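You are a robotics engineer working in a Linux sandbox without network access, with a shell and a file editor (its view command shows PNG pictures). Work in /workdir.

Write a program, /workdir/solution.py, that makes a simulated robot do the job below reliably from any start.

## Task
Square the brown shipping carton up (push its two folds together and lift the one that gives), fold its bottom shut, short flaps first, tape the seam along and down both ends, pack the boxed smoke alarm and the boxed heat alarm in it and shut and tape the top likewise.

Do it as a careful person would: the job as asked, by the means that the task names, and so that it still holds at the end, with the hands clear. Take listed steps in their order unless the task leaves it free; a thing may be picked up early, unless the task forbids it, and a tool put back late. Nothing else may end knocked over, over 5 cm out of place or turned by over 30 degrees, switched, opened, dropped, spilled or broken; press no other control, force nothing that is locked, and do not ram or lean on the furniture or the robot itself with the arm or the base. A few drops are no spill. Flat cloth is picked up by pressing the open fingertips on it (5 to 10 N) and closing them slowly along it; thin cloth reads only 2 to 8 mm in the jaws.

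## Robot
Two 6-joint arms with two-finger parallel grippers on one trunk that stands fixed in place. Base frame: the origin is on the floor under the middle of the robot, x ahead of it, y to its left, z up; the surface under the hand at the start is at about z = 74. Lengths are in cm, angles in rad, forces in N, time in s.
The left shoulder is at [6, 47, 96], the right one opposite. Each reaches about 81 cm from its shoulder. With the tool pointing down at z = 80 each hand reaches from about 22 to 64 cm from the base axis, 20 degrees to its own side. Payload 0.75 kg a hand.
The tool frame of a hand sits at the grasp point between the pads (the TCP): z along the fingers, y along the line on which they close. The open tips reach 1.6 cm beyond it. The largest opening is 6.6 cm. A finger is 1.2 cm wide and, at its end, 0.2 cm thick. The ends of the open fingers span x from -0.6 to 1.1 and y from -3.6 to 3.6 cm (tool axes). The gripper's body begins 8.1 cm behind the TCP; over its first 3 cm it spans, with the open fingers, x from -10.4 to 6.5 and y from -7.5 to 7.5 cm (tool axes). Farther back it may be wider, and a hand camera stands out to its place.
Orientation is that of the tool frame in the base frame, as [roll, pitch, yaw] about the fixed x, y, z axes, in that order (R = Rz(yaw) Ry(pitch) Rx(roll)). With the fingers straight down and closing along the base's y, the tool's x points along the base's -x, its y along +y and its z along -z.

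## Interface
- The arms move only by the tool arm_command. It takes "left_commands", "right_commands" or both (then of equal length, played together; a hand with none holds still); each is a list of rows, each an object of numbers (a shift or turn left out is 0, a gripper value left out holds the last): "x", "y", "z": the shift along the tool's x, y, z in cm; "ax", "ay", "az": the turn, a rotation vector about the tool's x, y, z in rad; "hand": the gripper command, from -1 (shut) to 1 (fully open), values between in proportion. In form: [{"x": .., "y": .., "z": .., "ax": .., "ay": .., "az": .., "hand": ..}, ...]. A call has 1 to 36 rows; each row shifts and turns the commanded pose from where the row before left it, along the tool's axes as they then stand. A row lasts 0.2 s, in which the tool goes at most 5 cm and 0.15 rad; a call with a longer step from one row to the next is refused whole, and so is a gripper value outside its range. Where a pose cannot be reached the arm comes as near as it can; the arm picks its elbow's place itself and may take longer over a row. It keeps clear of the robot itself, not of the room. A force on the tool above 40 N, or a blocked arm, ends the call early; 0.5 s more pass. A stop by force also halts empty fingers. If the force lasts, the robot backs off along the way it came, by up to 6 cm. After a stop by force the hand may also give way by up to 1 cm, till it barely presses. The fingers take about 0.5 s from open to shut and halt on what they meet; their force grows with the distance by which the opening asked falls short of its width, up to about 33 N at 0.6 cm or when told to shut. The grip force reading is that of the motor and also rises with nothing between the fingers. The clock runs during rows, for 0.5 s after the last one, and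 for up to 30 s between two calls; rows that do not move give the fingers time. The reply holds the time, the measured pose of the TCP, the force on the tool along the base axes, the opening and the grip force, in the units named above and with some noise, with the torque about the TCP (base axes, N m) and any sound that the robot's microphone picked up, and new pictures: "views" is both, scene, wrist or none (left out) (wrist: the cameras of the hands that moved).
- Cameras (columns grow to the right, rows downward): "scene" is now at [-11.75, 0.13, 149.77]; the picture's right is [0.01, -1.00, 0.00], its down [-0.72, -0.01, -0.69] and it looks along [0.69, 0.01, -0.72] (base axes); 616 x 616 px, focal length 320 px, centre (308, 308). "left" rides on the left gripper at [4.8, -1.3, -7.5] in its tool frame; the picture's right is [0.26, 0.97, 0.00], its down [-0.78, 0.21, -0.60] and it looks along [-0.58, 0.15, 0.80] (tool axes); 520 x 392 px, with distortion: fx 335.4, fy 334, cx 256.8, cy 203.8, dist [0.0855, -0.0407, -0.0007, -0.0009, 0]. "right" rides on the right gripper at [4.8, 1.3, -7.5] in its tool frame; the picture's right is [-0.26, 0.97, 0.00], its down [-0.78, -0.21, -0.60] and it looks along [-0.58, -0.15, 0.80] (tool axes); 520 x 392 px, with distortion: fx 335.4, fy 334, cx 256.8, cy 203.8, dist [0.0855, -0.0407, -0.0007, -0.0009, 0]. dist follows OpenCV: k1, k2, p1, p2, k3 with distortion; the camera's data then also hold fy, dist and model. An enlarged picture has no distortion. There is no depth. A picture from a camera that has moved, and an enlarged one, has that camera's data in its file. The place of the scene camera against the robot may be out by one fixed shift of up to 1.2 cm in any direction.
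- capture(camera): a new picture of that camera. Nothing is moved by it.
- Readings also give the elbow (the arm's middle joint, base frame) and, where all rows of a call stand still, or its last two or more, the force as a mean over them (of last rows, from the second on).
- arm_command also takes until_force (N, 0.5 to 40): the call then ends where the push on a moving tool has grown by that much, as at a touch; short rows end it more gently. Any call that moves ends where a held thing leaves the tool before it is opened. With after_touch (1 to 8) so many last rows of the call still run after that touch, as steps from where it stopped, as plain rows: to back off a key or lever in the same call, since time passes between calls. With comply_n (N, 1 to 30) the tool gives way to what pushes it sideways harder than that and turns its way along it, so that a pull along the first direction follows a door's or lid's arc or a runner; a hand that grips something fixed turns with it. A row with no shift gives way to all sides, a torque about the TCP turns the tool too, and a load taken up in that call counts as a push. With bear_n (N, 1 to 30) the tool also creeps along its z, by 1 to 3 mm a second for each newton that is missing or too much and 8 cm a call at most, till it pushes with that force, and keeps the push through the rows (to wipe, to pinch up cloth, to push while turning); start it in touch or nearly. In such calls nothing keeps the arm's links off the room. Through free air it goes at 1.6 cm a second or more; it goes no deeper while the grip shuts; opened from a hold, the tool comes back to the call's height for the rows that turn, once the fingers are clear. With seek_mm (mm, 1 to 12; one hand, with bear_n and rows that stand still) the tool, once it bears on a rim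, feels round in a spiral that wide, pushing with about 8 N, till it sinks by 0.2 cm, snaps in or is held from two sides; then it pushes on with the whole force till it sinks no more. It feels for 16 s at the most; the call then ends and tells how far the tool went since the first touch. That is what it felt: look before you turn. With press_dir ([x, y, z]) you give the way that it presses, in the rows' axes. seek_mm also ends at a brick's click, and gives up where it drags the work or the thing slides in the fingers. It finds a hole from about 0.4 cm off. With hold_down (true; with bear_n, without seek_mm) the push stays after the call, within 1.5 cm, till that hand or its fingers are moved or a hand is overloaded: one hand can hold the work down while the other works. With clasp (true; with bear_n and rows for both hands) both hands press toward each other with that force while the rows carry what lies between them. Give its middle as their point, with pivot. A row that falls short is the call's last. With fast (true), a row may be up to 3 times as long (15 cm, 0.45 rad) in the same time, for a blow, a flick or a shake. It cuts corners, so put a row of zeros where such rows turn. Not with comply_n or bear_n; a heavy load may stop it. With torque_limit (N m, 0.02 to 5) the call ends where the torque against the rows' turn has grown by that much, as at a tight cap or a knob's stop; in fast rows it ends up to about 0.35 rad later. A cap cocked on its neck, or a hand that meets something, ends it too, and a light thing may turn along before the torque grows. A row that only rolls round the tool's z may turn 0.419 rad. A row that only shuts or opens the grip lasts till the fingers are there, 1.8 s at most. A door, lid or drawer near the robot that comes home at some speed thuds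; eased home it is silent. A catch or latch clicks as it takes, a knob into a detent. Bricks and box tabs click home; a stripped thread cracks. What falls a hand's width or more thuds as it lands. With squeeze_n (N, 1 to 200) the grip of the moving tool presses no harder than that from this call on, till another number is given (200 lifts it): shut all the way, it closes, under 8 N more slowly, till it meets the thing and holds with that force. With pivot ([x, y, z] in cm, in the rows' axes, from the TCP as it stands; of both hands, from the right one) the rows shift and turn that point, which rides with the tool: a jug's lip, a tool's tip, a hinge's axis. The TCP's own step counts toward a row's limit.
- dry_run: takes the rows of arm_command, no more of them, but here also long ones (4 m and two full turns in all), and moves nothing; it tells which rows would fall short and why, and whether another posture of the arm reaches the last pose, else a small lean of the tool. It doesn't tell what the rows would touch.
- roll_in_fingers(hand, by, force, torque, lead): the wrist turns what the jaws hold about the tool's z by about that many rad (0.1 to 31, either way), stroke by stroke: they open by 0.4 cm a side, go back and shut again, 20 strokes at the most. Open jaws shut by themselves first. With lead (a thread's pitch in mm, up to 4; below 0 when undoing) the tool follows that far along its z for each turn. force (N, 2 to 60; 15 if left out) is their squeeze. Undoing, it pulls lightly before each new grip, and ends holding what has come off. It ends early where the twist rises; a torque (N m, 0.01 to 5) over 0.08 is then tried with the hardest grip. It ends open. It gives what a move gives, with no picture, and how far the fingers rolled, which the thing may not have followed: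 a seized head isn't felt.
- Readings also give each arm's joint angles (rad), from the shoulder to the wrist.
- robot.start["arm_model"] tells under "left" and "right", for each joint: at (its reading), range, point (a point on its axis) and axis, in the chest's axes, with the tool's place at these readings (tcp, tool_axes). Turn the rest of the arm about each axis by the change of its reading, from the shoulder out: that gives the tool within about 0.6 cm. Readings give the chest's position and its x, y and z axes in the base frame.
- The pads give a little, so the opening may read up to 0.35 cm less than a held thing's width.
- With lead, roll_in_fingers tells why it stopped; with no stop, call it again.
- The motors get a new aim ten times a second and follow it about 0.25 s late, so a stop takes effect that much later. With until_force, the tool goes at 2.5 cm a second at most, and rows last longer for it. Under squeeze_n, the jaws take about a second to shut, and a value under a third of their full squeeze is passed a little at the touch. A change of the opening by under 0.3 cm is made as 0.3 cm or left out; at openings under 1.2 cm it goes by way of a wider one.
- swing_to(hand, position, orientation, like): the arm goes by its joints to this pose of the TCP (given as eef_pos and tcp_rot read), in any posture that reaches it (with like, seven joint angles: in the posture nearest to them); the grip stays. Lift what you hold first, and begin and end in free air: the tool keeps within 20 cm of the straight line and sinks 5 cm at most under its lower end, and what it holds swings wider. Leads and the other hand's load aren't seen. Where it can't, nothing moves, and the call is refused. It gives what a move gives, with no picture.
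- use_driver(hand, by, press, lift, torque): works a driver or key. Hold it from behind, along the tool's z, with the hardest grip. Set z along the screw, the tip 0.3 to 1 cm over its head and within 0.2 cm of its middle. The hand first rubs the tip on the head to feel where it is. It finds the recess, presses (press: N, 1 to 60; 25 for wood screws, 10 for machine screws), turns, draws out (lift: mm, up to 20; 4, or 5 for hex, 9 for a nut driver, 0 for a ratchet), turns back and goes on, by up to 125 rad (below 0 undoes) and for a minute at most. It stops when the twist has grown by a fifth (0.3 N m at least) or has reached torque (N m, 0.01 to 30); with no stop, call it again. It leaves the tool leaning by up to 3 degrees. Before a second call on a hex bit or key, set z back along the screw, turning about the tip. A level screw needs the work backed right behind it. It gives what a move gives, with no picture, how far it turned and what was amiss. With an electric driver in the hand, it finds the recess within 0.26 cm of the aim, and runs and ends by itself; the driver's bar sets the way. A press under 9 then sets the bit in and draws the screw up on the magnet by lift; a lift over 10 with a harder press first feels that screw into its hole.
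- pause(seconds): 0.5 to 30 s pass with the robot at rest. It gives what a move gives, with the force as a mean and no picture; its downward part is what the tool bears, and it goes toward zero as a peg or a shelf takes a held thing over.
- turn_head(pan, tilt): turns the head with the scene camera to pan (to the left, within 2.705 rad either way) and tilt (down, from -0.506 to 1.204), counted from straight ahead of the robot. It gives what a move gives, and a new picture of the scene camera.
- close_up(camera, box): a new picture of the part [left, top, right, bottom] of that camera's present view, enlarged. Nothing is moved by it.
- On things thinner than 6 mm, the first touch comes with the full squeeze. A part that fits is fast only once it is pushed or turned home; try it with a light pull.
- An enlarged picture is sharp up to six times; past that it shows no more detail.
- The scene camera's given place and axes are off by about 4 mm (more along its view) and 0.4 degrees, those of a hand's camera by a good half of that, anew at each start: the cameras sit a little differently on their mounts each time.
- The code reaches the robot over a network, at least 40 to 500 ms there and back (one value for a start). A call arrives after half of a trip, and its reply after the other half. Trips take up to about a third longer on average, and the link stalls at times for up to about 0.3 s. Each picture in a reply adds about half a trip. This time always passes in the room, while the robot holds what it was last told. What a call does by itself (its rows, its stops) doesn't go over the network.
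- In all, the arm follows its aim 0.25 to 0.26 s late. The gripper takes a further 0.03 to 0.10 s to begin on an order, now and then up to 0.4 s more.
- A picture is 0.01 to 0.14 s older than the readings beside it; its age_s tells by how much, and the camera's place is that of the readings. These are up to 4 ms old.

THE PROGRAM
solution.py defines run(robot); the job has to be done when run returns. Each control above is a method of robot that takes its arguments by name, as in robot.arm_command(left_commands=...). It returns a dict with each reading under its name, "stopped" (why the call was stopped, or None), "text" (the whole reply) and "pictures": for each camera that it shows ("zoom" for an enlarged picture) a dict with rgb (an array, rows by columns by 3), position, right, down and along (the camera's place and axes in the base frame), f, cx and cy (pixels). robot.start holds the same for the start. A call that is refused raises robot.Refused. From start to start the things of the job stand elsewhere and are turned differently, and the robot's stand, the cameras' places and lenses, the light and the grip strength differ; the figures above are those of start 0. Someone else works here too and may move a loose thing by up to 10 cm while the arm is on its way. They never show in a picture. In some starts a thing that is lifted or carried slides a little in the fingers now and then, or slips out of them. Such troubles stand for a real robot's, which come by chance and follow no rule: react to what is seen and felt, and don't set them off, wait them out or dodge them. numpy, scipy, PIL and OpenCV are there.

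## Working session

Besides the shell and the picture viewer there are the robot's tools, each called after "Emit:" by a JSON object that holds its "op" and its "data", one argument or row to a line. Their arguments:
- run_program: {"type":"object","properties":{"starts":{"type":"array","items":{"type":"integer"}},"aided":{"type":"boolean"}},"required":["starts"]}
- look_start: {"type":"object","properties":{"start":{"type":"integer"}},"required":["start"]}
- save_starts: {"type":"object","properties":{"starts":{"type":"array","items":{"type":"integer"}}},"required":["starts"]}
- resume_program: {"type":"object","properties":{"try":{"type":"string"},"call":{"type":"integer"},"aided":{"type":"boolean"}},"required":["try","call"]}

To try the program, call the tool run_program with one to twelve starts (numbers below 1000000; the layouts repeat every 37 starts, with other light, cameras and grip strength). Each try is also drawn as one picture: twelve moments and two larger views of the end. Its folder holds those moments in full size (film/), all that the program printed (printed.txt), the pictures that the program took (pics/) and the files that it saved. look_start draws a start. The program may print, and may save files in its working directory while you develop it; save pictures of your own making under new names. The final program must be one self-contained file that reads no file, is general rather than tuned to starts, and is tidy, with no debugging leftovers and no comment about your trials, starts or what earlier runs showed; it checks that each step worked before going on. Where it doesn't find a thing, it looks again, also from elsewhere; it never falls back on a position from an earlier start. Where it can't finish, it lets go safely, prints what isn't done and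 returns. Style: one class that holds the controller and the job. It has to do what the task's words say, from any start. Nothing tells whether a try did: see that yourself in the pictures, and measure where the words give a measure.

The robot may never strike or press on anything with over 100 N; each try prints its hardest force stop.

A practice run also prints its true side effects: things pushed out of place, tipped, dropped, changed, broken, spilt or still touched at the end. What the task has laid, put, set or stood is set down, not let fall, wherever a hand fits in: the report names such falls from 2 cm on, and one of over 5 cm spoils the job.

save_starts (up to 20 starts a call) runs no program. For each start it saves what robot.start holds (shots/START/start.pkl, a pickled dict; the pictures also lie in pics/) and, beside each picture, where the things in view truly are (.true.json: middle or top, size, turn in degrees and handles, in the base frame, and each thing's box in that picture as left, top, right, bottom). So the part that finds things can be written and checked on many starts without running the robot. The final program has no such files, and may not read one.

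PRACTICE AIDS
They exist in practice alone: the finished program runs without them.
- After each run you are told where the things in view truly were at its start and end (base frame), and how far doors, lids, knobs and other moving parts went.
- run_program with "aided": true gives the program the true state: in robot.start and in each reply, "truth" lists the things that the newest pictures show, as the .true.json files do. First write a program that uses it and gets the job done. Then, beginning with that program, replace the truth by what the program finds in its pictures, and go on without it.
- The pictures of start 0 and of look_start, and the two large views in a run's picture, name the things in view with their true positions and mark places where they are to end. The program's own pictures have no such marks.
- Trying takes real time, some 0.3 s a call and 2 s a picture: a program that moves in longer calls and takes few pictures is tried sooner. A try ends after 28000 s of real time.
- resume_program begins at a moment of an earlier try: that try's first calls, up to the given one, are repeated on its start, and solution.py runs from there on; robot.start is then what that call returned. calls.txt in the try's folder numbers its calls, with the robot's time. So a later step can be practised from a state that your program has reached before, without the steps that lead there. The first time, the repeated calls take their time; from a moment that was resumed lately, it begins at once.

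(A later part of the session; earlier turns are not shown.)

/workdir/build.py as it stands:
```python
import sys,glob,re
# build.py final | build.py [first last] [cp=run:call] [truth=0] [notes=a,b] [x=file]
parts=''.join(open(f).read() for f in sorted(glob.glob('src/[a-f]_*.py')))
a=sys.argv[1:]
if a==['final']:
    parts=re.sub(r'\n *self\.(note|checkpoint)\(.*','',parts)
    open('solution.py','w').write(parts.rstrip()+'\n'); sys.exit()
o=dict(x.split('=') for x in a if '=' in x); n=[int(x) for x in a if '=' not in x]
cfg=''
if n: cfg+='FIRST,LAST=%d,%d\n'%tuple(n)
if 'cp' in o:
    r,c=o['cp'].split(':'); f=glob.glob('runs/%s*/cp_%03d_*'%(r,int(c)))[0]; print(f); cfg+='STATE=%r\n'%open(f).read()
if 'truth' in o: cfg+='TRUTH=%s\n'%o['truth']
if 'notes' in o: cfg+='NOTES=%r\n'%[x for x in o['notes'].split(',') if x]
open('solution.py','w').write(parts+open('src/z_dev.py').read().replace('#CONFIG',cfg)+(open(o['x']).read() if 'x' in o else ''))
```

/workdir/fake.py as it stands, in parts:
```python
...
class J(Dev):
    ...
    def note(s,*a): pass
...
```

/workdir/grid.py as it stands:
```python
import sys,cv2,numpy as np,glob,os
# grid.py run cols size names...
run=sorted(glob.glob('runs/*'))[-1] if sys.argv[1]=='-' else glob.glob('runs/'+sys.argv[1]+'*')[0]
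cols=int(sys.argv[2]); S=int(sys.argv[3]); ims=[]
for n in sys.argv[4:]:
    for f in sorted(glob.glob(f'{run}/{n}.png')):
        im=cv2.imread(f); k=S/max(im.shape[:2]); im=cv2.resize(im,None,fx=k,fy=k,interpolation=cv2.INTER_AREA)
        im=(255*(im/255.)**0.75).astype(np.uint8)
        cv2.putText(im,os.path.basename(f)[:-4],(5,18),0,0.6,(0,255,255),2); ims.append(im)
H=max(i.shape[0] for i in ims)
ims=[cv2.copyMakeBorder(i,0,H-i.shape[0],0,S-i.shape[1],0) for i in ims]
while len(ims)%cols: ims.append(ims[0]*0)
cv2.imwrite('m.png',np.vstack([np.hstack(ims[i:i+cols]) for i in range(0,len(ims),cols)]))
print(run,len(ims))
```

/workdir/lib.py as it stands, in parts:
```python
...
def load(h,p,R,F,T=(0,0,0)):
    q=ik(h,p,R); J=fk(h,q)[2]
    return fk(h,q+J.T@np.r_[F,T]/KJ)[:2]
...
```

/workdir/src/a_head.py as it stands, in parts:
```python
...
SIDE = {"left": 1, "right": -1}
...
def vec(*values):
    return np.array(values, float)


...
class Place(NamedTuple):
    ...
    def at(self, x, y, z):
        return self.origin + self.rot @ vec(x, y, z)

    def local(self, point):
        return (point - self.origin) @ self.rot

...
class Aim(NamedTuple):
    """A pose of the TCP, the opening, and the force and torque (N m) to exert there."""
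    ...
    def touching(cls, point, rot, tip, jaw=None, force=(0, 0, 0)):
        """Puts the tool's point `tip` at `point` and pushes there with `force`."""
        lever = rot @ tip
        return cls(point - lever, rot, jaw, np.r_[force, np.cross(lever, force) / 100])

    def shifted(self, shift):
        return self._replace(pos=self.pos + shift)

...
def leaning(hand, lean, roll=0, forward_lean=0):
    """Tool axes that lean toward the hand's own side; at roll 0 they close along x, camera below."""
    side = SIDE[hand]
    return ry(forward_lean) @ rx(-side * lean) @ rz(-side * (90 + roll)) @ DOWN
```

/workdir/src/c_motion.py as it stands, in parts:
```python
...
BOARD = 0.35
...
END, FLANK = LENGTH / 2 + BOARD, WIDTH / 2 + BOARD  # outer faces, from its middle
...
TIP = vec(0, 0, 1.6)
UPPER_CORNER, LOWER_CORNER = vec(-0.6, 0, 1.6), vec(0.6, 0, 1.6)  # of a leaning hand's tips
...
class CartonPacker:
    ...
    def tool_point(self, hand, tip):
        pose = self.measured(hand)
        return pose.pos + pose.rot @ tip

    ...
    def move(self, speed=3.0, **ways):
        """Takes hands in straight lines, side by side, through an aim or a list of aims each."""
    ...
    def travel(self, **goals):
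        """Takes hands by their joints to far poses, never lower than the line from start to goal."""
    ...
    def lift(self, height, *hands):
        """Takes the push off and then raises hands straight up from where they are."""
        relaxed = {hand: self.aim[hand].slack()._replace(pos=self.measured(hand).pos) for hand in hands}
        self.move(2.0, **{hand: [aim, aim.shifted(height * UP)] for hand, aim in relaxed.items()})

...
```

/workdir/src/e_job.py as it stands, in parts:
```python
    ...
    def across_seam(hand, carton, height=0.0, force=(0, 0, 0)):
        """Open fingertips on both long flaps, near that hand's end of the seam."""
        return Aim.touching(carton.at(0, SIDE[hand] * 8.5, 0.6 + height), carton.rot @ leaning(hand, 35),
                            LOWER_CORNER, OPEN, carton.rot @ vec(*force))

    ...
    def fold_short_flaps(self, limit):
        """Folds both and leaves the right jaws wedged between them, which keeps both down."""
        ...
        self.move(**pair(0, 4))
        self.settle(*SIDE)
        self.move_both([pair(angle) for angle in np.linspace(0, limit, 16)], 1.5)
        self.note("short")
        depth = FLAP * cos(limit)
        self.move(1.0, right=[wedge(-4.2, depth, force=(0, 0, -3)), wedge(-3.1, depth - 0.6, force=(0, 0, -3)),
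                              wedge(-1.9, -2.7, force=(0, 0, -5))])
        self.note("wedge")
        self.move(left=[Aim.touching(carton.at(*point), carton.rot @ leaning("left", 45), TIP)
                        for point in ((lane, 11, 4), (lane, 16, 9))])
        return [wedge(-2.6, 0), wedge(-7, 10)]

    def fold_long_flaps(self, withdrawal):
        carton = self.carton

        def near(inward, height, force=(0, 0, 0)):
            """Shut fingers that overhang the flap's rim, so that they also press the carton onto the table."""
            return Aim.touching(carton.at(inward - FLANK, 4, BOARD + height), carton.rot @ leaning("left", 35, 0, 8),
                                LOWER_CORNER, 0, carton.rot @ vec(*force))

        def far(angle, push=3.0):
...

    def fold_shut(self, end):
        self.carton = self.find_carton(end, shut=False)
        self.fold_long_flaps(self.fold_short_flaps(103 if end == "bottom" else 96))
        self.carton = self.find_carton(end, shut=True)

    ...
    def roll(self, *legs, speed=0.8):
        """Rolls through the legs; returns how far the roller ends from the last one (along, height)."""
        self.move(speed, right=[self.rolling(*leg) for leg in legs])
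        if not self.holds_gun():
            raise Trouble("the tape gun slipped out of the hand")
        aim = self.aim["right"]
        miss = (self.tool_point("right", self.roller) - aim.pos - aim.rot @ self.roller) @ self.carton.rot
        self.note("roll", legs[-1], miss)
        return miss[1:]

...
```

```bash
cd /workdir && python3 - <<'E'
s=open('src/e_job.py').read()
a=s.index("    def fold_long_flaps(self"); b=s.index("    def fold_shut(self")
s=s[:a]+'''    def fold_long_flap(self, hand, withdrawal=None):
        """The left hand folds the near flap and the right hand the far one; the hand stays on it.

        The fingers begin by overhanging the rim, so that they press the carton onto the table
        rather than push it along, and end leaning away from the other flap.
        """
        carton, side = self.carton, SIDE[hand]

        def aim(inward, height, overhang=8, force=(0, 0)):
            return Aim.touching(carton.at(side * (inward - FLANK), side * 4, BOARD + height),
                                carton.rot @ leaning(hand, 35, 0, side * overhang), LOWER_CORNER, 0,
                                carton.rot @ vec(side * force[0], 0, -force[1]))

        self.travel(**{hand: aim(-3, 13).shifted(carton.rot @ vec(0, side * 9, 0))})
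        self.move(**{hand: [aim(-3, 9), aim(-1.8, 7.9)]})
        self.move(0.7, **{hand: [aim(1, 6.5, 8, (2, 3)), aim(3.6, 4.4, 8, (2, 5)), aim(5, 1.5, -6, (1, 7))]})
        self.note("long", carton.local(self.tool_point(hand, LOWER_CORNER)))
        if withdrawal:
            self.move(1.5, right=withdrawal)
        self.move(0.7, **{hand: aim(5.3, 0.25, -23, (0, 8))})
        self.note("long shut", carton.local(self.tool_point(hand, LOWER_CORNER)))

    def press_across(self, hand):
        self.lift(7, hand)
        self.move(1.5, **{hand: [self.across_seam(hand, self.carton, 7), self.across_seam(hand, self.carton, 0.5, (0, 0, -3)),
                                 self.across_seam(hand, self.carton, 0, (0, 0, -8))]})
        self.note("across", self.carton.local(self.tool_point(hand, LOWER_CORNER)))

'''+s[b:]
s=s.replace('''        self.fold_long_flaps(self.fold_short_flaps(103 if end == "bottom" else 96))
''','''        self.fold_long_flap("left", self.fold_short_flaps(103 if end == "bottom" else 96))
        self.fold_long_flap("right")
        for hand in SIDE:
            self.press_across(hand)
''')
s=s.replace('''        self.move(left=[Aim.touching(carton.at(*point), carton.rot @ leaning("left", 45), TIP)
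                        for point in ((lane, 11, 4), (lane, 16, 9))])''','''        self.move(left=[Aim.touching(carton.at(*point), carton.rot @ leaning("left", 45), TIP)
                        for point in ((lane, 11, 4), (lane, 16, 12))])''')
open('src/e_job.py','w').write(s)
E
cat fake.py | head -80; python3 build.py 4 5 cp=057:113
```

```text
# kinematic stand-in: runs the dev program without physics, reports joint margins and clearances
import sys; exec(open('solution.py').read())
from maps import things
V=len(sys.argv)<3
class Fake:
    Refused=RuntimeError
    def __init__(s):
        s.p={'left':Aim(vec(32,72,105),DOWN),'right':Aim(vec(32,-15,106),DOWN)}; s.w={h:6.6 for h in SIDE}; s.t=0; s.start=s.rep(); s.log=[]
    def rep(s):
        r={'text':'','stopped':None,'time':s.t}
        for h in SIDE:
            a=job.aim[h] if 'job' in globals() and s.t>5 and False else s.p[h]
            r|={h+'_eef_pos':a.pos,h+'_tcp_rot':Rotation.from_matrix(a.rot).as_euler('xyz'),h+'_gripper_width':s.w[h]}
        return r
    def swing_to(s,hand,position,orientation,like): s.p[hand]=Aim(vec(*position),Rotation.from_euler('xyz',orientation).as_matrix()); return s.rep()
    def pause(s,**k): return s.rep()
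    def turn_head(s,**k): return s.rep()
    def arm_command(s,**k):
        s.t+=.7+.2*len(next(iter(k.values()))); return s.rep()
class J(Dev):
    def calibrate(s): pass
    def note(s,*a): pass
    def checkpoint(s,t): s.flush(); s.tag=t
    def flush(s):
        if getattr(s,'st',None) and (V or min(s.st[k][0] for k in s.st if k[0]=='m')<.2): print('%-32s t=%4.0f n=%3d'%(s.tag,s.reply['time'],s.robot.n),' '.join('%s=%.2f@%s'%(k,v[0],v[1]) for k,v in s.st.items() if v[0]<(.3 if k[0]=='m' else 5)))
        s.st={}
    def measured(s,h): return Aim(*s.aim[h][:2]) if h in s.aim else super().measured(h)
    def holds_box(s,h):
        return True
    def touch_down(s,*h): pass
    def holds_gun(s): return True
    def roll(s,*legs,**k):
        super().roll(*legs,**k); a,h,t=legs[-1][:3]
        return vec(1.5 if t==-5 and 1.2<h<1.55 else 0,-1 if t==55 and a>13 else 0)
    def set_down(s,hand,place,held):
        super().set_down(hand,place,held); s.B[s.cur]=place
    def take_box(s,name,box,hand,rot): s.cur=name; return super().take_box(name,box,hand,rot)
    def play(s,steps,**o):
        who=[f.name+':%d'%f.lineno for f in traceback.extract_stack()[:-1] if f.name not in('move','move_both','travel','go_home','lift','roll','settle','grip')][-1]
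        def rec(k,v):
            if k not in s.st or v<s.st[k][0]: s.st[k]=(v,who)
        cur=dict(s.aim)
        for aims in zip(*steps.values()):
            for h,a in zip(steps,aims):
                q=inverse(h,a.pos,a.rot); j=np.r_[q-JOINT_LOW,JOINT_HIGH-q,q[2]-.3].argmin(); w0=who; who+='/%s'%('reach' if j==12 else '-+'[j//6]+str(j%6+1)); rec('m'+h[0],joint_margin(h,[cur[h],a])); cur[h]=a; who=w0
            P={h:a.pos+hand_outline(s.jaw[h] if s.jaw[h] is not None else 6.6)@a.rot.T for h,a in cur.items()}
            rec('hh',np.linalg.norm(P['left'][:,None]-P['right'][None],axis=2).min())
            A=np.vstack([P[h][16:] for h in steps]); rec('tab',A[:,2].min()-74)
            d=A[A[:,0]<19]
            if len(d): rec('deck',d[:,2].min()-83.3)
            rec('leaf',(56+(A[:,2]-74)*.364-A[:,0])[(A[:,2]<101)&(A[:,1]<19)].min(initial=99))
        super().play(steps,**o)
    def find_box(s,name,guess=None): return s.B[name]
    def find_gun(s,g=None): return s.G
    def find_flat(s,g=None): return s.F
    def lay_out(s):
        s.k=0; f=s.F
        def ff(g=None):
            s.k+=1
            if s.k>2: s.F=Place(vec(38,max(-12,s.G.origin[1]+37.5),TABLE),0)
            return s.F
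        s.find_flat=ff; super().lay_out()
    def find_tube(s,g): s.a=86 if hasattr(s,'a') else 18; return g,s.a
    def find_carton(s,end,shut): return s.carton
for n in map(int,sys.argv[1:]):
    T=things(n); job=J(Counting(Fake(),0)); print('start',n,end=' ')
    job.B={k:Place(vec(*T['boxed '+k]['centre'][:2],TABLE),T['boxed '+k]['yaw']) for k in BOXES}
    t=T.get('red tape gun',{'centre':[42.4,-53.8],'yaw':5}); job.G=Place(vec(*t['centre'][:2],TABLE),t['yaw'])
    t=T['inside']; p=Place(vec(*t['top'][:2],TABLE),t['yaw']+90); job.F=Place(p.at(5.7,-8.5,0),p.yaw)
    for i,(name,step) in enumerate(job.steps()):
        if FIRST<=i<=LAST: job.checkpoint(name); step()
    job.flush()
runs/057_start15/cp_113_4_folding_the_bottom_shut.b64
```

```bash
cd /workdir; python3 build.py && python3 fake.py 15; python3 build.py 4 5 cp=057:113
```

```text
start 15 getting ready                    t=   4 n=  4 
setting the boxes aside          t=  59 n= 27 ml=0.25@take_box:431/+6 leaf=2.90@take_box:435
squaring the carton up           t= 125 n= 53 tab=1.20@bend_square:594
standing the carton bottom up    t= 156 n= 62 tab=1.35@tumble:634
folding the bottom shut          t= 201 n= 80 hh=2.13@fold_long_flap:725
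taping the bottom                t= 230 n= 92 mr=0.26@tape:843/+5 tab=1.43@take_gun:758
gun bottom                       t= 326 n=128 hh=2.43@lay_tape:828 tab=1.23@return_gun:777
turning the carton back          t= 342 n=134 mr=0.23@turn_back:856/+5
turning the carton over          t= 386 n=145 tab=1.50@tumble:639
packing the alarms               t= 446 n=171 mr=0.30@pack_box:483/+5
folding the top shut             t= 491 n=189 ml=0.14@fold_long_flap:726/-5 hh=2.13@fold_long_flap:725
taping the top                   t= 520 n=201 tab=1.43@take_gun:758
gun top                          t= 618 n=237 hh=2.43@lay_tape:828 tab=1.23@return_gun:777
runs/057_start15/cp_113_4_folding_the_bottom_shut.b64
```

Emit:
{"op": "resume_program", "data": {
  "try": "057_start15",
  "call": 113,
  "aided": true
}}

```text
start 15: the program ran to its end; ended at 428 s after 102 calls; force stops 0; side effects: sh smoke is still touched; sh heat is still touched; picture: runs/060_start15/film.png
truly, at the start (base frame, cm): brown shipping carton middle [42.2, -13.6, 74.2], turned -95.0 degrees; boxed smoke alarm middle [35.0, 18.5, 79.2], turned -89.0 degrees; brown shipping carton inside top [36.5, -13.0, 82.8], turned -95.0 degrees; boxed heat alarm middle [52.0, 17.8, 79.2], turned -13.0 degrees; brown shipping carton left bottom flap middle [32.3, -9.1, 74.9], turned to 0.0 degrees (shut 90.0, open 0.0); brown shipping carton front bottom flap middle [31.6, -12.5, 74.2], turned to 0.0 degrees (shut 90.0, open 0.0); brown shipping carton left wall middle [42.5, -10.1, 74.9], turned to 2.0 degrees (shut 90.0, open 0.0); brown shipping carton back bottom flap middle [30.0, -29.5, 75.2], turned to 0.0 degrees (shut 90.0, open 0.0); brown shipping carton back wall middle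 [40.6, -30.5, 75.2], turned to 178.0 degrees (shut 90.0, open 0.0); brown shipping carton left top flap middle [52.7, -11.0, 74.9], turned to 0.0 degrees (shut 90.0, open 0.0); brown shipping carton front top flap middle [52.8, -14.6, 74.2], turned to 0.0 degrees (shut 90.0, open 0.0); brown shipping carton back top flap middle [51.2, -31.5, 75.2], turned to 0.0 degrees (shut 90.0, open 0.0)
truly, at the end (base frame, cm): brown shipping carton middle [31.6, -17.1, 88.9], turned -40.0 degrees; boxed smoke alarm middle [-1.2, 0.2, 88.5], turned -90.0 degrees; brown shipping carton inside top [37.2, -10.5, 94.6], turned -40.0 degrees; boxed heat alarm middle [9.7, 0.7, 88.5], turned 90.0 degrees; brown shipping carton front bottom flap middle [34.4, -13.8, 95.2], turned to 90.2 degrees (shut 90.0, open 0.0); brown shipping carton right bottom flap middle [43.6, -15.7, 94.8], turned to 90.0 degrees (shut 90.0, open 0.0); brown shipping carton right wall middle [46.7, -18.6, 88.9], turned to 87.8 degrees (shut 90.0, open 0.0); brown shipping carton back bottom flap middle [40.5, -7.6, 95.2], turned to 90.2 degrees (shut 90.0, open 0.0); brown shipping carton left bottom flap middle [31.4, -5.7, 94.8], turned to 90.0 degrees (shut 90.0, open 0.0); red tape gun middle [43.0, -53.2, 76.9], turned 5.0 degrees; brown shipping carton front top flap middle [31.6, -17.1, 78.3], turned to 1.0 degrees (shut 90.0, open 0.0); brown shipping carton right top flap middle [46.7, -18.6, 78.7], turned to -0.0 degrees (shut 90.0, open 0.0); brown shipping carton left wall middle [28.2, -2.8, 88.9], turned to 87.8 degrees (shut 90.0, open 0.0); brown shipping carton back wall middle [43.3, -4.3, 88.9], turned to 92.2 degrees (shut 90.0, open 0.0)
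truly, parts that move: brown shipping carton left bottom flap turns from 90 (shut) to 0 (open) degrees: 0 at the start, 0 to 101.7 on the way, 90 at the end; brown shipping carton front bottom flap turns from 90 (shut) to 0 (open) degrees: 0 at the start, -1.5 to 90.3 on the way, 90.2 at the end; brown shipping carton left wall turns from 90 (shut) to 0 (open) degrees: 2 at the start, 2 to 88.3 on the way, 87.8 at the end; brown shipping carton back bottom flap turns from 90 (shut) to 0 (open) degrees: 0 at the start, -1.5 to 90.3 on the way, 90.2 at the end; brown shipping carton back wall turns from 90 (shut) to 0 (open) degrees: 178 at the start, 91.7 to 178 on the way, 92.2 at the end; brown shipping carton left top flap turns from 90 (shut) to 0 (open) degrees: 0 at the start, 0 to 0 on the way, 0 at the end; brown shipping carton front top flap turns from 90 (shut) to 0 (open) degrees: 0 at the start, -1.7 to 1.3 on the way, 1 at the end; brown shipping carton back top flap turns from 90 (shut) to 0 (open) degrees: 0 at the start, 0 to 3.7 on the way, 1.2 at the end
| [38.2 -6.6 88.9] 2 wall 88.3 B[100.2, 103.2, 68.5, -1.5] T[0, -0, -0, 2]
135 long shut [-4.    3.7   0.92]  | [38.7 -6.6 88.9] 1 wall 87.7 B[89.7, 89.7, 89.8, -1.5] T[0, -0, -1.7, 3.7]
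140 long [ 4.26 -4.18  1.61]  | [38.4 -6.6 88.9] 1 wall 87.7 B[89.7, 89.7, 90, 83.1] T[0, -0, 0.4, 1.6]
143 long shut [ 4.16 -4.2   1.04]  | [38.4 -6.6 88.9] 1 wall 87.7 B[90, 90, 90, 90.3] T[0, -0, 0.6, 1.4]
147 across [0.63 8.63 0.81]  | [38.2 -6.6 88.9] 1 wall 87.7 B[90, 90, 89.4, 90.3] T[0, -0, 1.3, 0.7]
151 across [ 0.01 -8.52  0.9 ]  | [38.4 -6.6 88.9] 1 wall 87.7 B[90, 90, 90.3, 90.3] T[0, -0, -0.1, 2.1]
   carton [38.45 -6.6  94.85] 0.6
== 153 t=276 5 taping the bottom
   carton [ 37.65 -10.65  94.85] 49.5
== 174 t=318 gun bottom
180 roll (-13.4, -5.5, -5, (8, 0)) [0.18 0.14 0.07] rip 
181 roll (np.float64(-13.25823987939297), -1.5, -5, (8, 0)) [-0.03  0.13  0.03] rip 
182 roll (np.float64(-13.130824795414311), np.float64(0.0), -5, (8, 0)) [-0.05  0.05 -0.01] rip 
183 roll (np.float64(-13.130824795414311), np.float64(0.5), -5, (8, 0)) [-0.1   0.08 -0.02]  
184 roll (np.float64(-13.130824795414311), np.float64(1.0), -5, (8, 0)) [0.06 0.24 0.22] rip 
185 roll (np.float64(-13.130824795414311), np.float64(1.5), -5, (8, 0)) [0.3  0.71 0.51]  
186 roll (np.float64(-13.130824795414311), np.float64(2.0), -5, (8, 0)) [0.73 5.06 0.58]  
187 roll (np.float64(-10.130824795414311), 1.6, -5, (0, -8)) [ 0.32 -0.04  0.29]  
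188 roll (np.float64(-2.7308247954143106), np.float64(1.8854637887705636), -5, (1, -8)) [-0.09  0.26 -0.06] rip, rip 
193 roll (np.float64(9.26917520458569), np.float64(1.824651050880155), 35, (1, -8)) [-0.1  -0.    0.02] rip, rip, rip, rip 
194 roll (np.float64(11.119175204585689), np.float64(1.8408759421250225), 50, (1, -8)) [-0.16  0.01 -0.04] rip 
195 roll (np.float64(12.119175204585689), np.float64(1.8020015878844622), 55, (0, -8)) [-0.22  0.21 -0.25]  
196 roll (np.float64(12.619175204585689), np.float64(1.8020015878844622), 55, (0, -8)) [-0.32  0.82 -1.77]  
197 roll (np.float64(12.91917520458569), np.float64(-0.6979984121155378), 60, (-8, 0)) [ 0.07 -0.47 -0.08] rip 
198 roll (np.float64(12.453607717708637), np.float64(-5.197998412115538), 60, (-8, 0)) [ 0.06 -0.07 -0.03] rip 
199 roll (np.float64(12.379925744736429), np.float64(-5.197998412115538), 28, (-5, 0)) [0.22 0.96 1.01] snap 
200 roll (np.float64(15.379925744736429), 6, 30) [-0.03  0.2  -0.06]  
== 213 t=427 6 end
215 end  | [ 37.4 -10.7  88.9] 49 wall 87.8 B[90, 90, 90.2, 90.2] T[-, -0, 1, -]
```

```bash
cd /workdir && python3 grid.py 060 1 900 g215_end; ls runs/060*/
```

```text
runs/060_start15 1
calls.txt
cp_113_4_folding_the_bottom_shut.b64
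cp_153_5_taping_the_bottom.b64
cp_174_gun_bottom.b64
cp_213_6_end.b64
film
film.png
g115_bottom_open.json
g115_bottom_open.png
g122_short.json
g122_short.png
g125_wedge.json
g125_wedge.png
g131_long.json
g131_long.png
g135_long_shut.json
g135_long_shut.png
g140_long.json
g140_long.png
g143_long_shut.json
g143_long_shut.png
g147_across.json
g147_across.png
g151_across.json
g151_across.png
g153_bottom_shut.json
g153_bottom_shut.png
g160_bottom_shut.json
g160_bottom_shut.png
g161_gun.json
g161_gun.png
g169_gun.json
g169_gun.png
g215_end.json
g215_end.png
pics
printed.txt
solution.py
```

View /workdir/m.png

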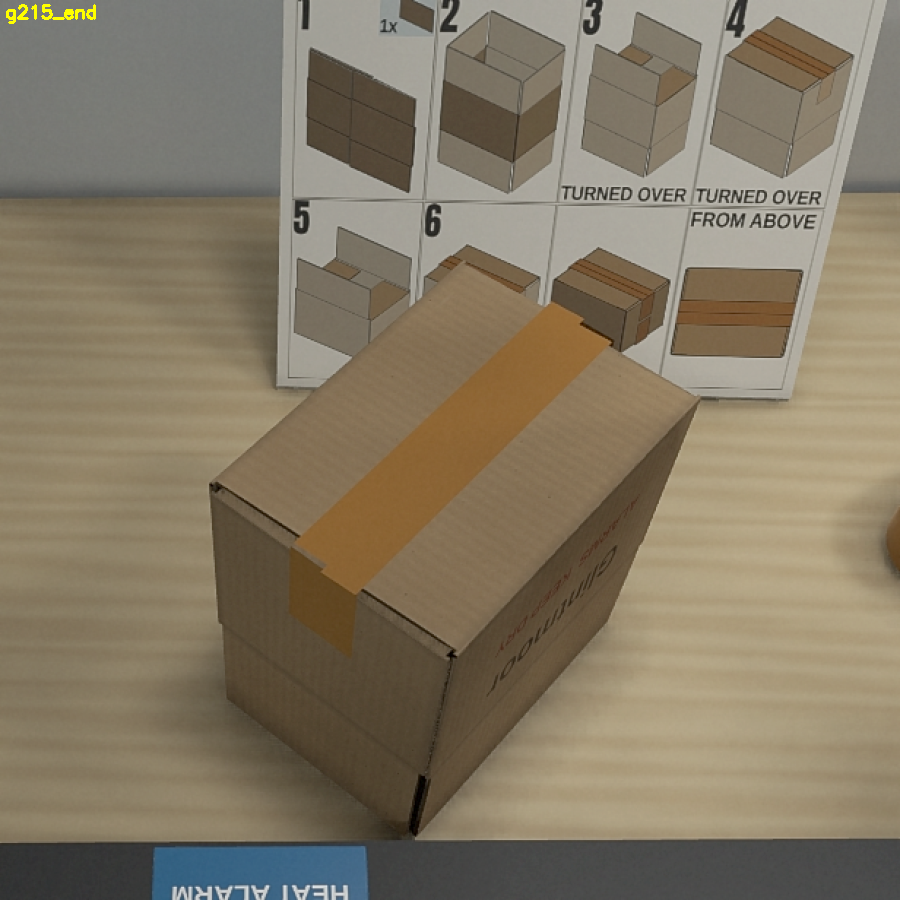

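```bash
cd /workdir; sed -i 's/self.note("roll", legs\[-1\], miss)/self.note("roll", np.round(legs[-1][:3], 1), miss)/' src/e_job.py; python3 build.py 6 8 cp=060:213
```

```text
runs/060_start15/cp_213_6_end.b64
```

Emit:
{"op": "resume_program", "data": {
  "try": "060_start15",
  "call": 213,
  "aided": true
}}

```text
start 15: the program ran to its end; ended at 583 s after 76 calls; force stops 0; side effects: none; picture: runs/061_start15/film.png
truly, at the start (base frame, cm): brown shipping carton middle [42.2, -13.6, 74.2], turned -95.0 degrees; boxed smoke alarm middle [35.0, 18.5, 79.2], turned -89.0 degrees; brown shipping carton inside top [36.5, -13.0, 82.8], turned -95.0 degrees; boxed heat alarm middle [52.0, 17.8, 79.2], turned -13.0 degrees; brown shipping carton left bottom flap middle [32.3, -9.1, 74.9], turned to 0.0 degrees (shut 90.0, open 0.0); brown shipping carton front bottom flap middle [31.6, -12.5, 74.2], turned to 0.0 degrees (shut 90.0, open 0.0); brown shipping carton left wall middle [42.5, -10.1, 74.9], turned to 2.0 degrees (shut 90.0, open 0.0); brown shipping carton back bottom flap middle [30.0, -29.5, 75.2], turned to 0.0 degrees (shut 90.0, open 0.0); brown shipping carton back wall middle [40.6, -30.5, 75.2], turned to 178.0 degrees (shut 90.0, open 0.0); brown shipping carton left top flap middle [52.7, -11.0, 74.9], turned to 0.0 degrees (shut 90.0, open 0.0); brown shipping carton front top flap middle [52.8, -14.6, 74.2], turned to 0.0 degrees (shut 90.0, open 0.0); brown shipping carton back top flap middle [51.2, -31.5, 75.2], turned to 0.0 degrees (shut 90.0, open 0.0)
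truly, at the end (base frame, cm): brown shipping carton middle [46.4, -5.0, 80.5], turned -93.0 degrees; boxed smoke alarm middle [37.3, -10.4, 79.9], turned -94.0 degrees; boxed heat alarm middle [38.1, 1.0, 79.9], turned 87.0 degrees; brown shipping carton right top flap middle [37.0, -17.0, 90.7], turned to 0.0 degrees (shut 90.0, open 0.0); brown shipping carton right wall middle [37.0, -17.0, 80.5], turned to 87.8 degrees (shut 90.0, open 0.0); brown shipping carton left top flap middle [38.4, 7.3, 90.7], turned to -0.0 degrees (shut 90.0, open 0.0); red tape gun middle [43.0, -53.2, 76.9], turned 5.0 degrees; brown shipping carton back top flap middle [29.1, -4.7, 91.1], turned to 1.4 degrees (shut 90.0, open 0.0); brown shipping carton front top flap middle [46.4, -5.0, 91.1], turned to -0.3 degrees (shut 90.0, open 0.0)
truly, parts that move: brown shipping carton left bottom flap turns from 90 (shut) to 0 (open) degrees: 0 at the start, 0 to 101.7 on the way, 89.7 at the end; brown shipping carton front bottom flap turns from 90 (shut) to 0 (open) degrees: 0 at the start, -1.5 to 90.3 on the way, 90 at the end; brown shipping carton left wall turns from 90 (shut) to 0 (open) degrees: 2 at the start, 2 to 88.3 on the way, 87.8 at the end; brown shipping carton back bottom flap turns from 90 (shut) to 0 (open) degrees: 0 at the start, -1.5 to 90.3 on the way, 90 at the end; brown shipping carton back wall turns from 90 (shut) to 0 (open) degrees: 178 at the start, 91.7 to 178 on the way, 92.2 at the end; brown shipping carton left top flap turns from 90 (shut) to 0 (open) degrees: 0 at the start, 0 to 0 on the way, -0 at the end; brown shipping carton front top flap turns from 90 (shut) to 0 (open) degrees: 0 at the start, -1.7 to 1.3 on the way, -0.3 at the end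; brown shipping carton back top flap turns from 90 (shut) to 0 (open) degrees: 0 at the start, 0 to 3.7 on the way, 1.4 at the end
== 213 t=427 6 turning the carton back
   carton [ 37.45 -10.7   94.85] 49.5
== 221 t=446 7 turning the carton over
   carton [37.45 -6.25 94.85] 4.0
234 aloft  | [38.4 -5.  91.2] -3 wall 87.8 B[89.8, 89.8, 90.1, 90.1] T[0, -0, -0.3, 1.4]
== 238 t=497 8 packing the alarms
   carton [37.74 -4.77 86.43] -3.4
256 over [37.94  0.94 95.58]  | [37.7 -4.9 80.5] -3 wall 87.8 B[89.8, 89.8, 90.1, 90] T[-0, 0, -0.3, 1.4]
   carton [37.74 -4.67 86.43] -3.4
279 over [37.46 -8.71 95.61]  | [37.7 -4.8 80.5] -3 wall 87.8 B[89.8, 89.8, 90, 90] T[-0, 0, -0.3, 1.4]
== 287 t=582 9 end
289 end  | [37.7 -4.7 80.5] -3 wall - B[-, -, -, -] T[-0, 0, -0.3, 1.4]
```

```bash
cd /workdir; python3 build.py 9 10 cp=061:287
```

```text
runs/061_start15/cp_287_9_end.b64
```

Emit:
{"op": "resume_program", "data": {
  "try": "061_start15",
  "call": 287,
  "aided": true
}}

```text
start 15: the program ran to its end; ended at 790 s after 99 calls; force stops 0; side effects: none; picture: runs/062_start15/film.png
truly, at the start (base frame, cm): brown shipping carton middle [42.2, -13.6, 74.2], turned -95.0 degrees; boxed smoke alarm middle [35.0, 18.5, 79.2], turned -89.0 degrees; brown shipping carton inside top [36.5, -13.0, 82.8], turned -95.0 degrees; boxed heat alarm middle [52.0, 17.8, 79.2], turned -13.0 degrees; brown shipping carton left bottom flap middle [32.3, -9.1, 74.9], turned to 0.0 degrees (shut 90.0, open 0.0); brown shipping carton front bottom flap middle [31.6, -12.5, 74.2], turned to 0.0 degrees (shut 90.0, open 0.0); brown shipping carton left wall middle [42.5, -10.1, 74.9], turned to 2.0 degrees (shut 90.0, open 0.0); brown shipping carton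 back bottom flap middle [30.0, -29.5, 75.2], turned to 0.0 degrees (shut 90.0, open 0.0); brown shipping carton back wall middle [40.6, -30.5, 75.2], turned to 178.0 degrees (shut 90.0, open 0.0); brown shipping carton left top flap middle [52.7, -11.0, 74.9], turned to 0.0 degrees (shut 90.0, open 0.0); brown shipping carton front top flap middle [52.8, -14.6, 74.2], turned to 0.0 degrees (shut 90.0, open 0.0); brown shipping carton back top flap middle [51.2, -31.5, 75.2], turned to 0.0 degrees (shut 90.0, open 0.0)
truly, at the end (base frame, cm): brown shipping carton middle [43.7, -4.0, 80.5], turned -43.0 degrees; brown shipping carton back top flap middle [35.2, -13.9, 86.8], turned to 90.1 degrees (shut 90.0, open 0.0); brown shipping carton right top flap middle [43.6, -16.0, 86.4], turned to 90.0 degrees (shut 90.0, open 0.0); brown shipping carton back wall middle [32.2, -17.0, 80.5], turned to 92.3 degrees (shut 90.0, open 0.0); red tape gun middle [43.5, -52.5, 76.9], turned 5.0 degrees; brown shipping carton right wall middle [46.8, -18.9, 80.5], turned to 87.7 degrees (shut 90.0, open 0.0); brown shipping carton front top flap middle [40.7, -7.1, 86.8], turned to 90.3 degrees (shut 90.0, open 0.0); brown shipping carton left top flap middle [32.3, -5.0, 86.4], turned to 90.0 degrees (shut 90.0, open 0.0)
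truly, parts that move: brown shipping carton left bottom flap turns from 90 (shut) to 0 (open) degrees: 0 at the start, 0 to 90 on the way, 89.7 at the end; brown shipping carton front bottom flap turns from 90 (shut) to 0 (open) degrees: 0 at the start, 0 to 90.2 on the way, 90 at the end; brown shipping carton left wall turns from 90 (shut) to 0 (open) degrees: 2 at the start, 2 to 87.8 on the way, 87.7 at the end; brown shipping carton back bottom flap turns from 90 (shut) to 0 (open) degrees: 0 at the start, 0 to 90.3 on the way, 90 at the end; brown shipping carton back wall turns from 90 (shut) to 0 (open) degrees: 178 at the start, 92.2 to 178 on the way, 92.3 at the end; brown shipping carton left top flap turns from 90 (shut) to 0 (open) degrees: 0 at the start, 0 to 97.9 on the way, 90 at the end; brown shipping carton front top flap turns from 90 (shut) to 0 (open) degrees: 0 at the start, -2.8 to 90.3 on the way, 90.3 at the end; brown shipping carton back top flap turns from 90 (shut) to 0 (open) degrees: 0 at the start, 0 to 90.3 on the way, 90.1 at the end
== 287 t=582 9 folding the top shut
   carton [37.74 -4.67 86.43] -3.4
296 short  | [37.8 -4.8 80.5] -3 wall 87.8 B[89.7, 89.7, 90, 90] T[97.7, 97.7, -0.3, 0.5]
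299 wedge  | [37.8 -4.8 80.5] -3 wall 87.8 B[89.7, 89.7, 90, 90] T[97.9, 95.6, -2.6, 0.5]
305 long [-4.73  3.48  2.29]  | [37.8 -4.8 80.5] -3 wall 87.7 B[89.7, 89.7, 90, 90] T[87.7, 95.3, -2.8, 69.3]
309 long shut [-4.35  3.49  0.91]  | [38.  -4.9 80.5] -3 wall 87.7 B[89.7, 89.7, 90, 90] T[89.7, 89.7, -1.4, 90]
314 long [ 4.39 -4.15  1.8 ]  | [38.  -4.9 80.5] -3 wall 87.7 B[89.7, 89.7, 90, 90] T[89.7, 89.7, 80.5, 89.7]
317 long shut [ 4.21 -4.15  1.02]  | [38.  -4.9 80.5] -3 wall 87.7 B[89.7, 89.7, 90, 90] T[90, 90, 90.3, 89.6]
321 across [0.48 8.71 0.74]  | [38.  -4.9 80.5] -3 wall 87.7 B[89.7, 89.7, 90, 90] T[90, 90, 90.3, 89.7]
325 across [-0.08 -8.7   0.85]  | [38.  -4.9 80.5] -3 wall 87.8 B[89.7, 89.7, 90, 90] T[90, 90, 90.3, 90.3]
   carton [37.95 -4.9  86.43] -3.4
== 327 t=642 10 taping the top
   carton [ 37.95 -10.45  86.43] 46.6
== 346 t=684 gun top
352 roll [-13.4  -5.5  -5. ] [0.24 0.2  0.06] rip 
353 roll [-13.2  -1.5  -5. ] [ 0.11  0.14 -0.07] rip 
354 roll [-13.1   0.   -5. ] [ 0.05 -0.02 -0.09] rip 
355 roll [-13.1   0.5  -5. ] [ 0.15 -0.01 -0.1 ]  
356 roll [-13.1   1.   -5. ] [0.43 0.6  0.63] rip 
357 roll [-13.1   1.5  -5. ] [0.75 4.78 1.01]  
358 roll [-10.1   1.6  -5. ] [0.2  0.3  0.25] rip 
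359 roll [-2.7  1.8 -5. ] [-0.13  0.11 -0.07] rip 
364 roll [ 9.3  1.8 35. ] [-0.15 -0.44 -0.03] rip, rip, rip, rip, rip 
365 roll [11.2  1.7 50. ] [-0.16 -0.19 -0.07] rip 
366 roll [12.2  1.7 55. ] [-0.11 -0.75 -0.14]  
367 roll [12.7  1.7 55. ] [-0.56  0.5  -1.36]  
368 roll [13.  -0.8 60. ] [-0.15 -0.55 -0.24] rip 
369 roll [12.4 -5.3 60. ] [-0.14 -0.11 -0.19] rip 
370 roll [12.3 -5.3 28. ] [-0.05  1.16  0.76] snap, rip, snap 
371 roll [15.3  6.  30. ] [-0.24 -0.03 -0.41]  
== 384 t=788 11 end
386 end  | [ 38.  -10.5  80.5] 47 wall - B[-, -, -, -] T[90, 90, 90.3, 90.1]
```

```bash
cd /workdir; cp src/e_job.py /tmp/e_job_v1.py; python3 grid.py 062 1 900 g386_end
```

```text
runs/062_start15 1
```

View /workdir/m.png

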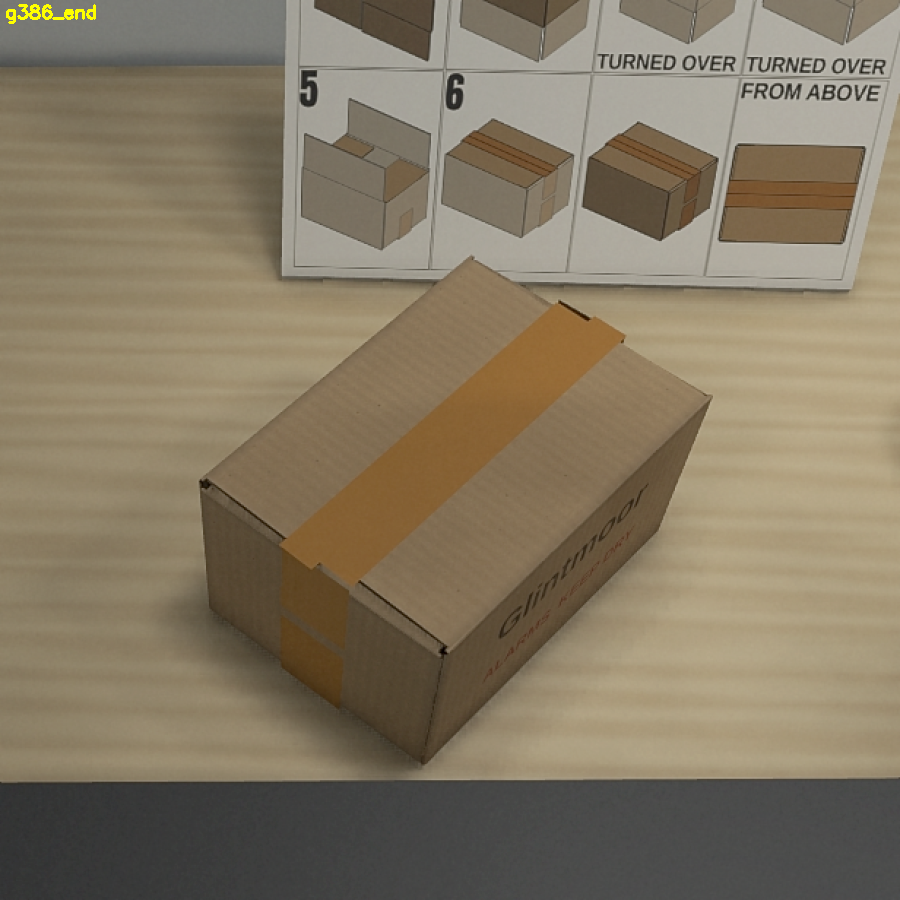

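View /workdir/runs/062_start15/film.png

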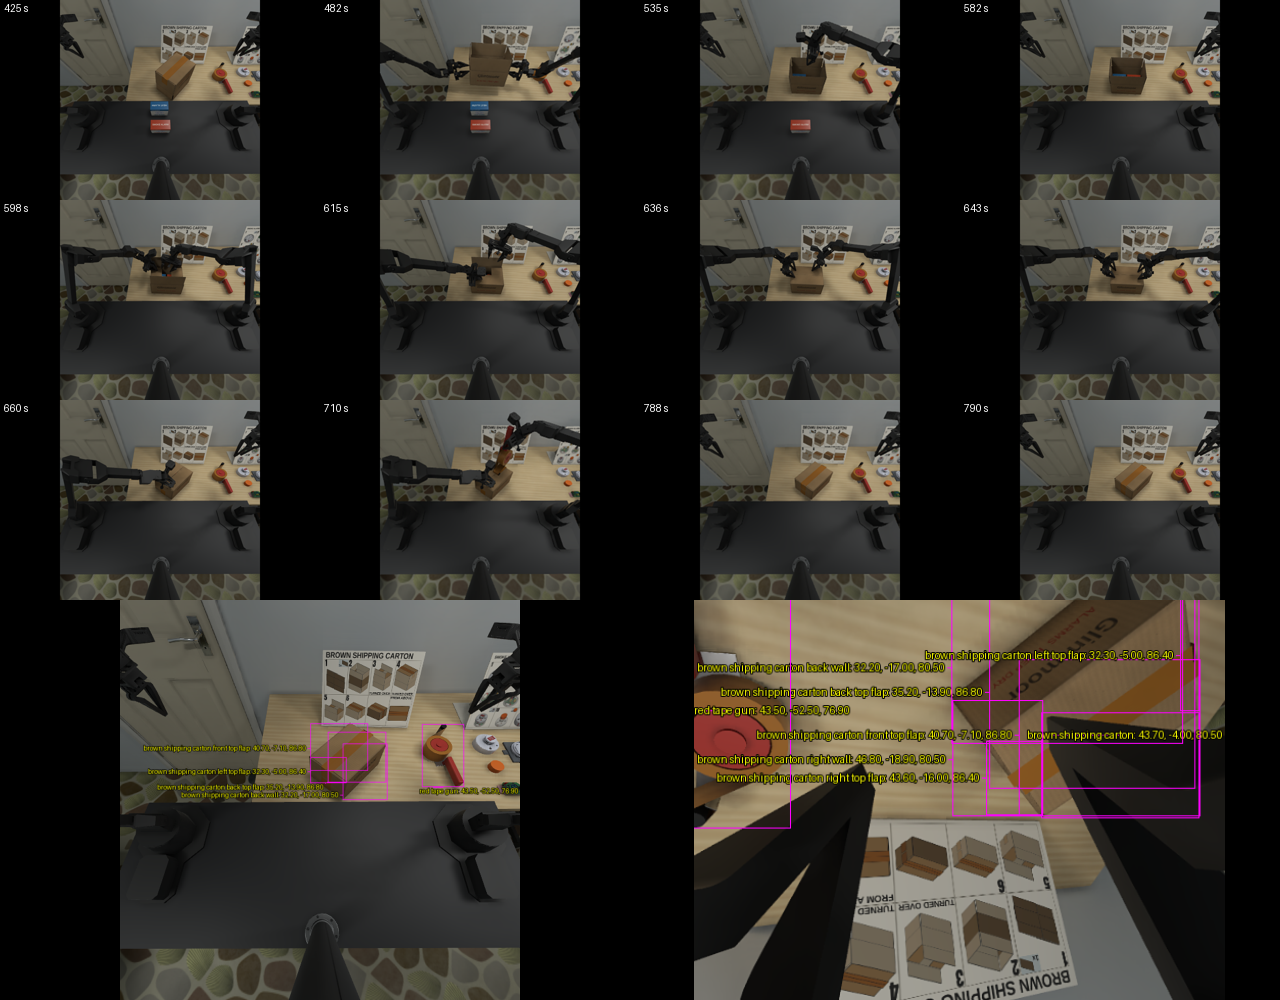

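```bash
cd /workdir && ls shots | wc -l && ls shots/3 shots/3/* && python3 - <<'E'
import pickle,cv2,numpy as np
ims=[]
for s in range(0,37):
    st=pickle.load(open(f'shots/{s}/start.pkl','rb')); im=st['pictures']['scene']['rgb'][:,:,::-1]
    im=cv2.resize(im[215:455,130:610],(256,128),interpolation=cv2.INTER_AREA).copy(); cv2.putText(im,str(s),(2,14),0,.5,(0,255,255),1); ims.append(im)
while len(ims)%5: ims.append(ims[0]*0)
cv2.imwrite('m.png',np.vstack([np.hstack(ims[i:i+5]) for i in range(0,len(ims),5)]))
E
```

```text
37
shots/3/start.pkl

shots/3:
pics
start.pkl

shots/3/pics:
000_left.json
000_left.png
000_left.true.json
000_right.json
000_right.png
000_right.true.json
000_scene.json
000_scene.png
000_scene.true.json
```

View /workdir/m.png

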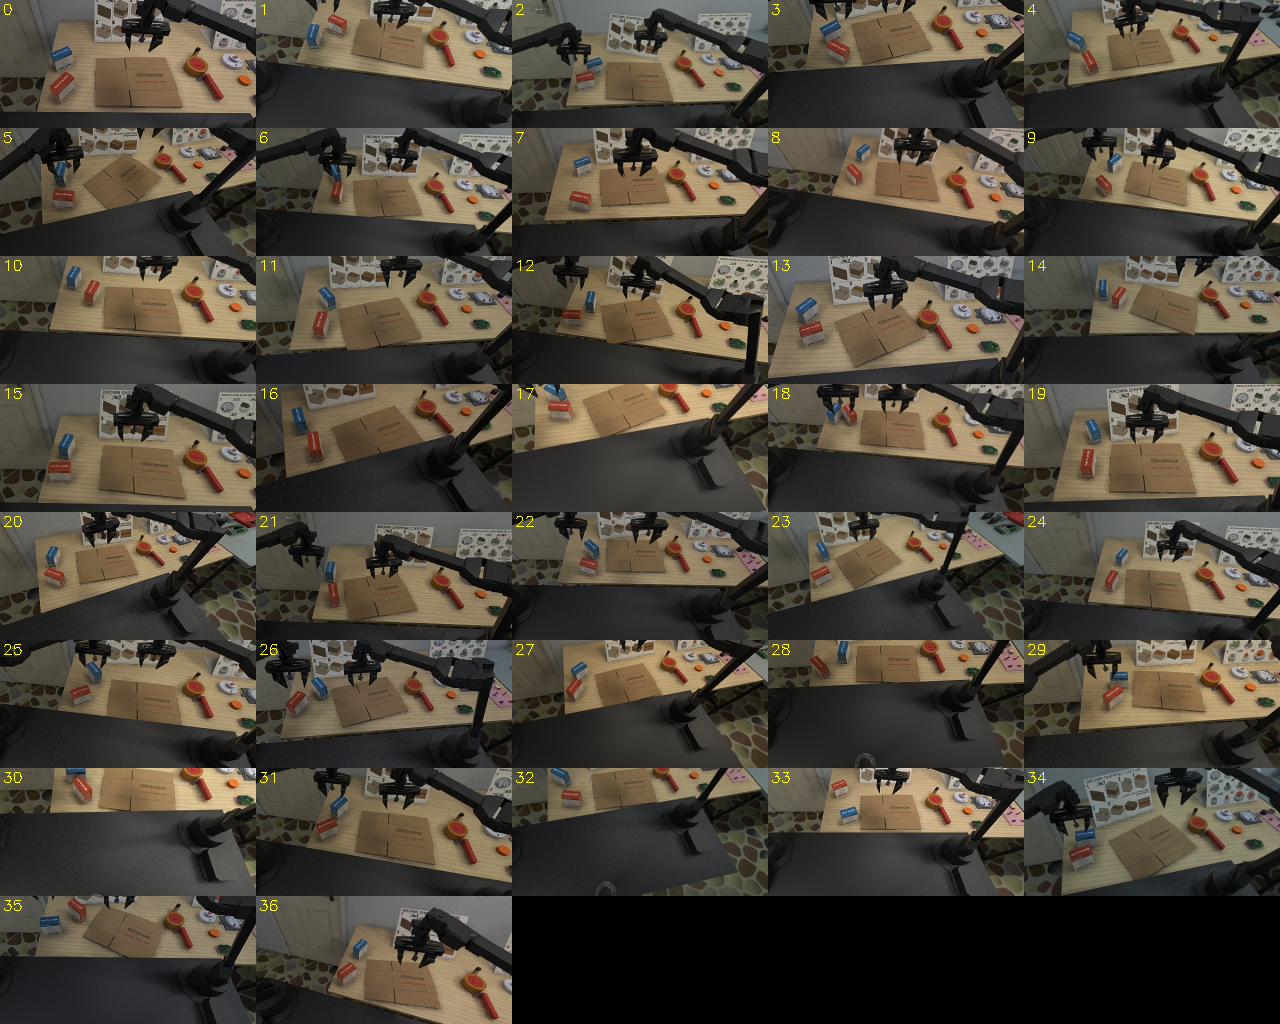

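```bash
cd /workdir && python3 - <<'E'
import pickle,cv2,numpy as np,glob
np.set_printoptions(precision=2,suppress=True)
P=[];F=[]
for s in range(0,37):
    st=pickle.load(open(f'shots/{s}/start.pkl','rb')); c=st['pictures']['scene']; P.append(c['position']); F.append(c['f'])
P=np.array(P); print(P.min(0),P.max(0),min(F),max(F)); print({k:(v if k!='rgb' else v.shape) for k,v in c.items()})
print([ (s,round(F[s]),P[s].round(0).tolist()) for s in range(0,37,4)])
E
ls runs/052*/ runs/057*/ | grep -v json | tr '\n' ' '; python3 grid.py 052 3 420 'g0*box' 'g0*gun' | tail -1
```

```text
[-14.25  -2.79 147.13] [-11.37   2.6  150.43] 232.6 320.3
{'position': array([-11.9 ,   2.6 , 150.16]), 'right': array([ 0.28, -0.96,  0.  ]), 'down': array([-0.66, -0.2 , -0.72]), 'along': array([ 0.69,  0.21, -0.69]), 'f': 263.2, 'cx': 308.0, 'cy': 308.0, 'age_s': 0.05, 'rgb': (616, 616, 3)}
[(0, 320, [-12.0, 0.0, 150.0]), (4, 255, [-13.0, -1.0, 149.0]), (8, 239, [-13.0, 1.0, 149.0]), (12, 258, [-12.0, 1.0, 149.0]), (16, 318, [-13.0, -2.0, 149.0]), (20, 249, [-13.0, -3.0, 149.0]), (24, 236, [-12.0, 1.0, 150.0]), (28, 243, [-14.0, -0.0, 147.0]), (32, 242, [-14.0, -1.0, 147.0]), (36, 263, [-12.0, 3.0, 150.0])]
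runs/052_start15/: calls.txt cp_000_0_getting_ready.b64 cp_004_1_setting_the_boxes_aside.b64 cp_044_2_squaring_the_carton_up.b64 film film.png g005_box.png g006_box.png g010_box.png g023_box.png g024_box.png g032_box.png g043_box.png g044_box.png g045_gun.png g047_flat.png g051_flat.png g055_failed.png pics printed.txt solution.py  runs/057_start15/: calls.txt cp_044_2_squaring_the_carton_up.b64 cp_102_3_standing_the_carton_bottom_up.b64 cp_113_4_folding_the_bottom_shut.b64 film film.png g045_gun.png g047_flat.png g051_flat.png g060_flat.png g062_flat.png g067_flat.png g079_at_fold.png g083_lifted.png g086_swung.png g090_tube.png g102_tube.png g109_aloft.png g115_bottom_open.png g117_failed.png pics printed.txt solution.py runs/052_start15 9
```

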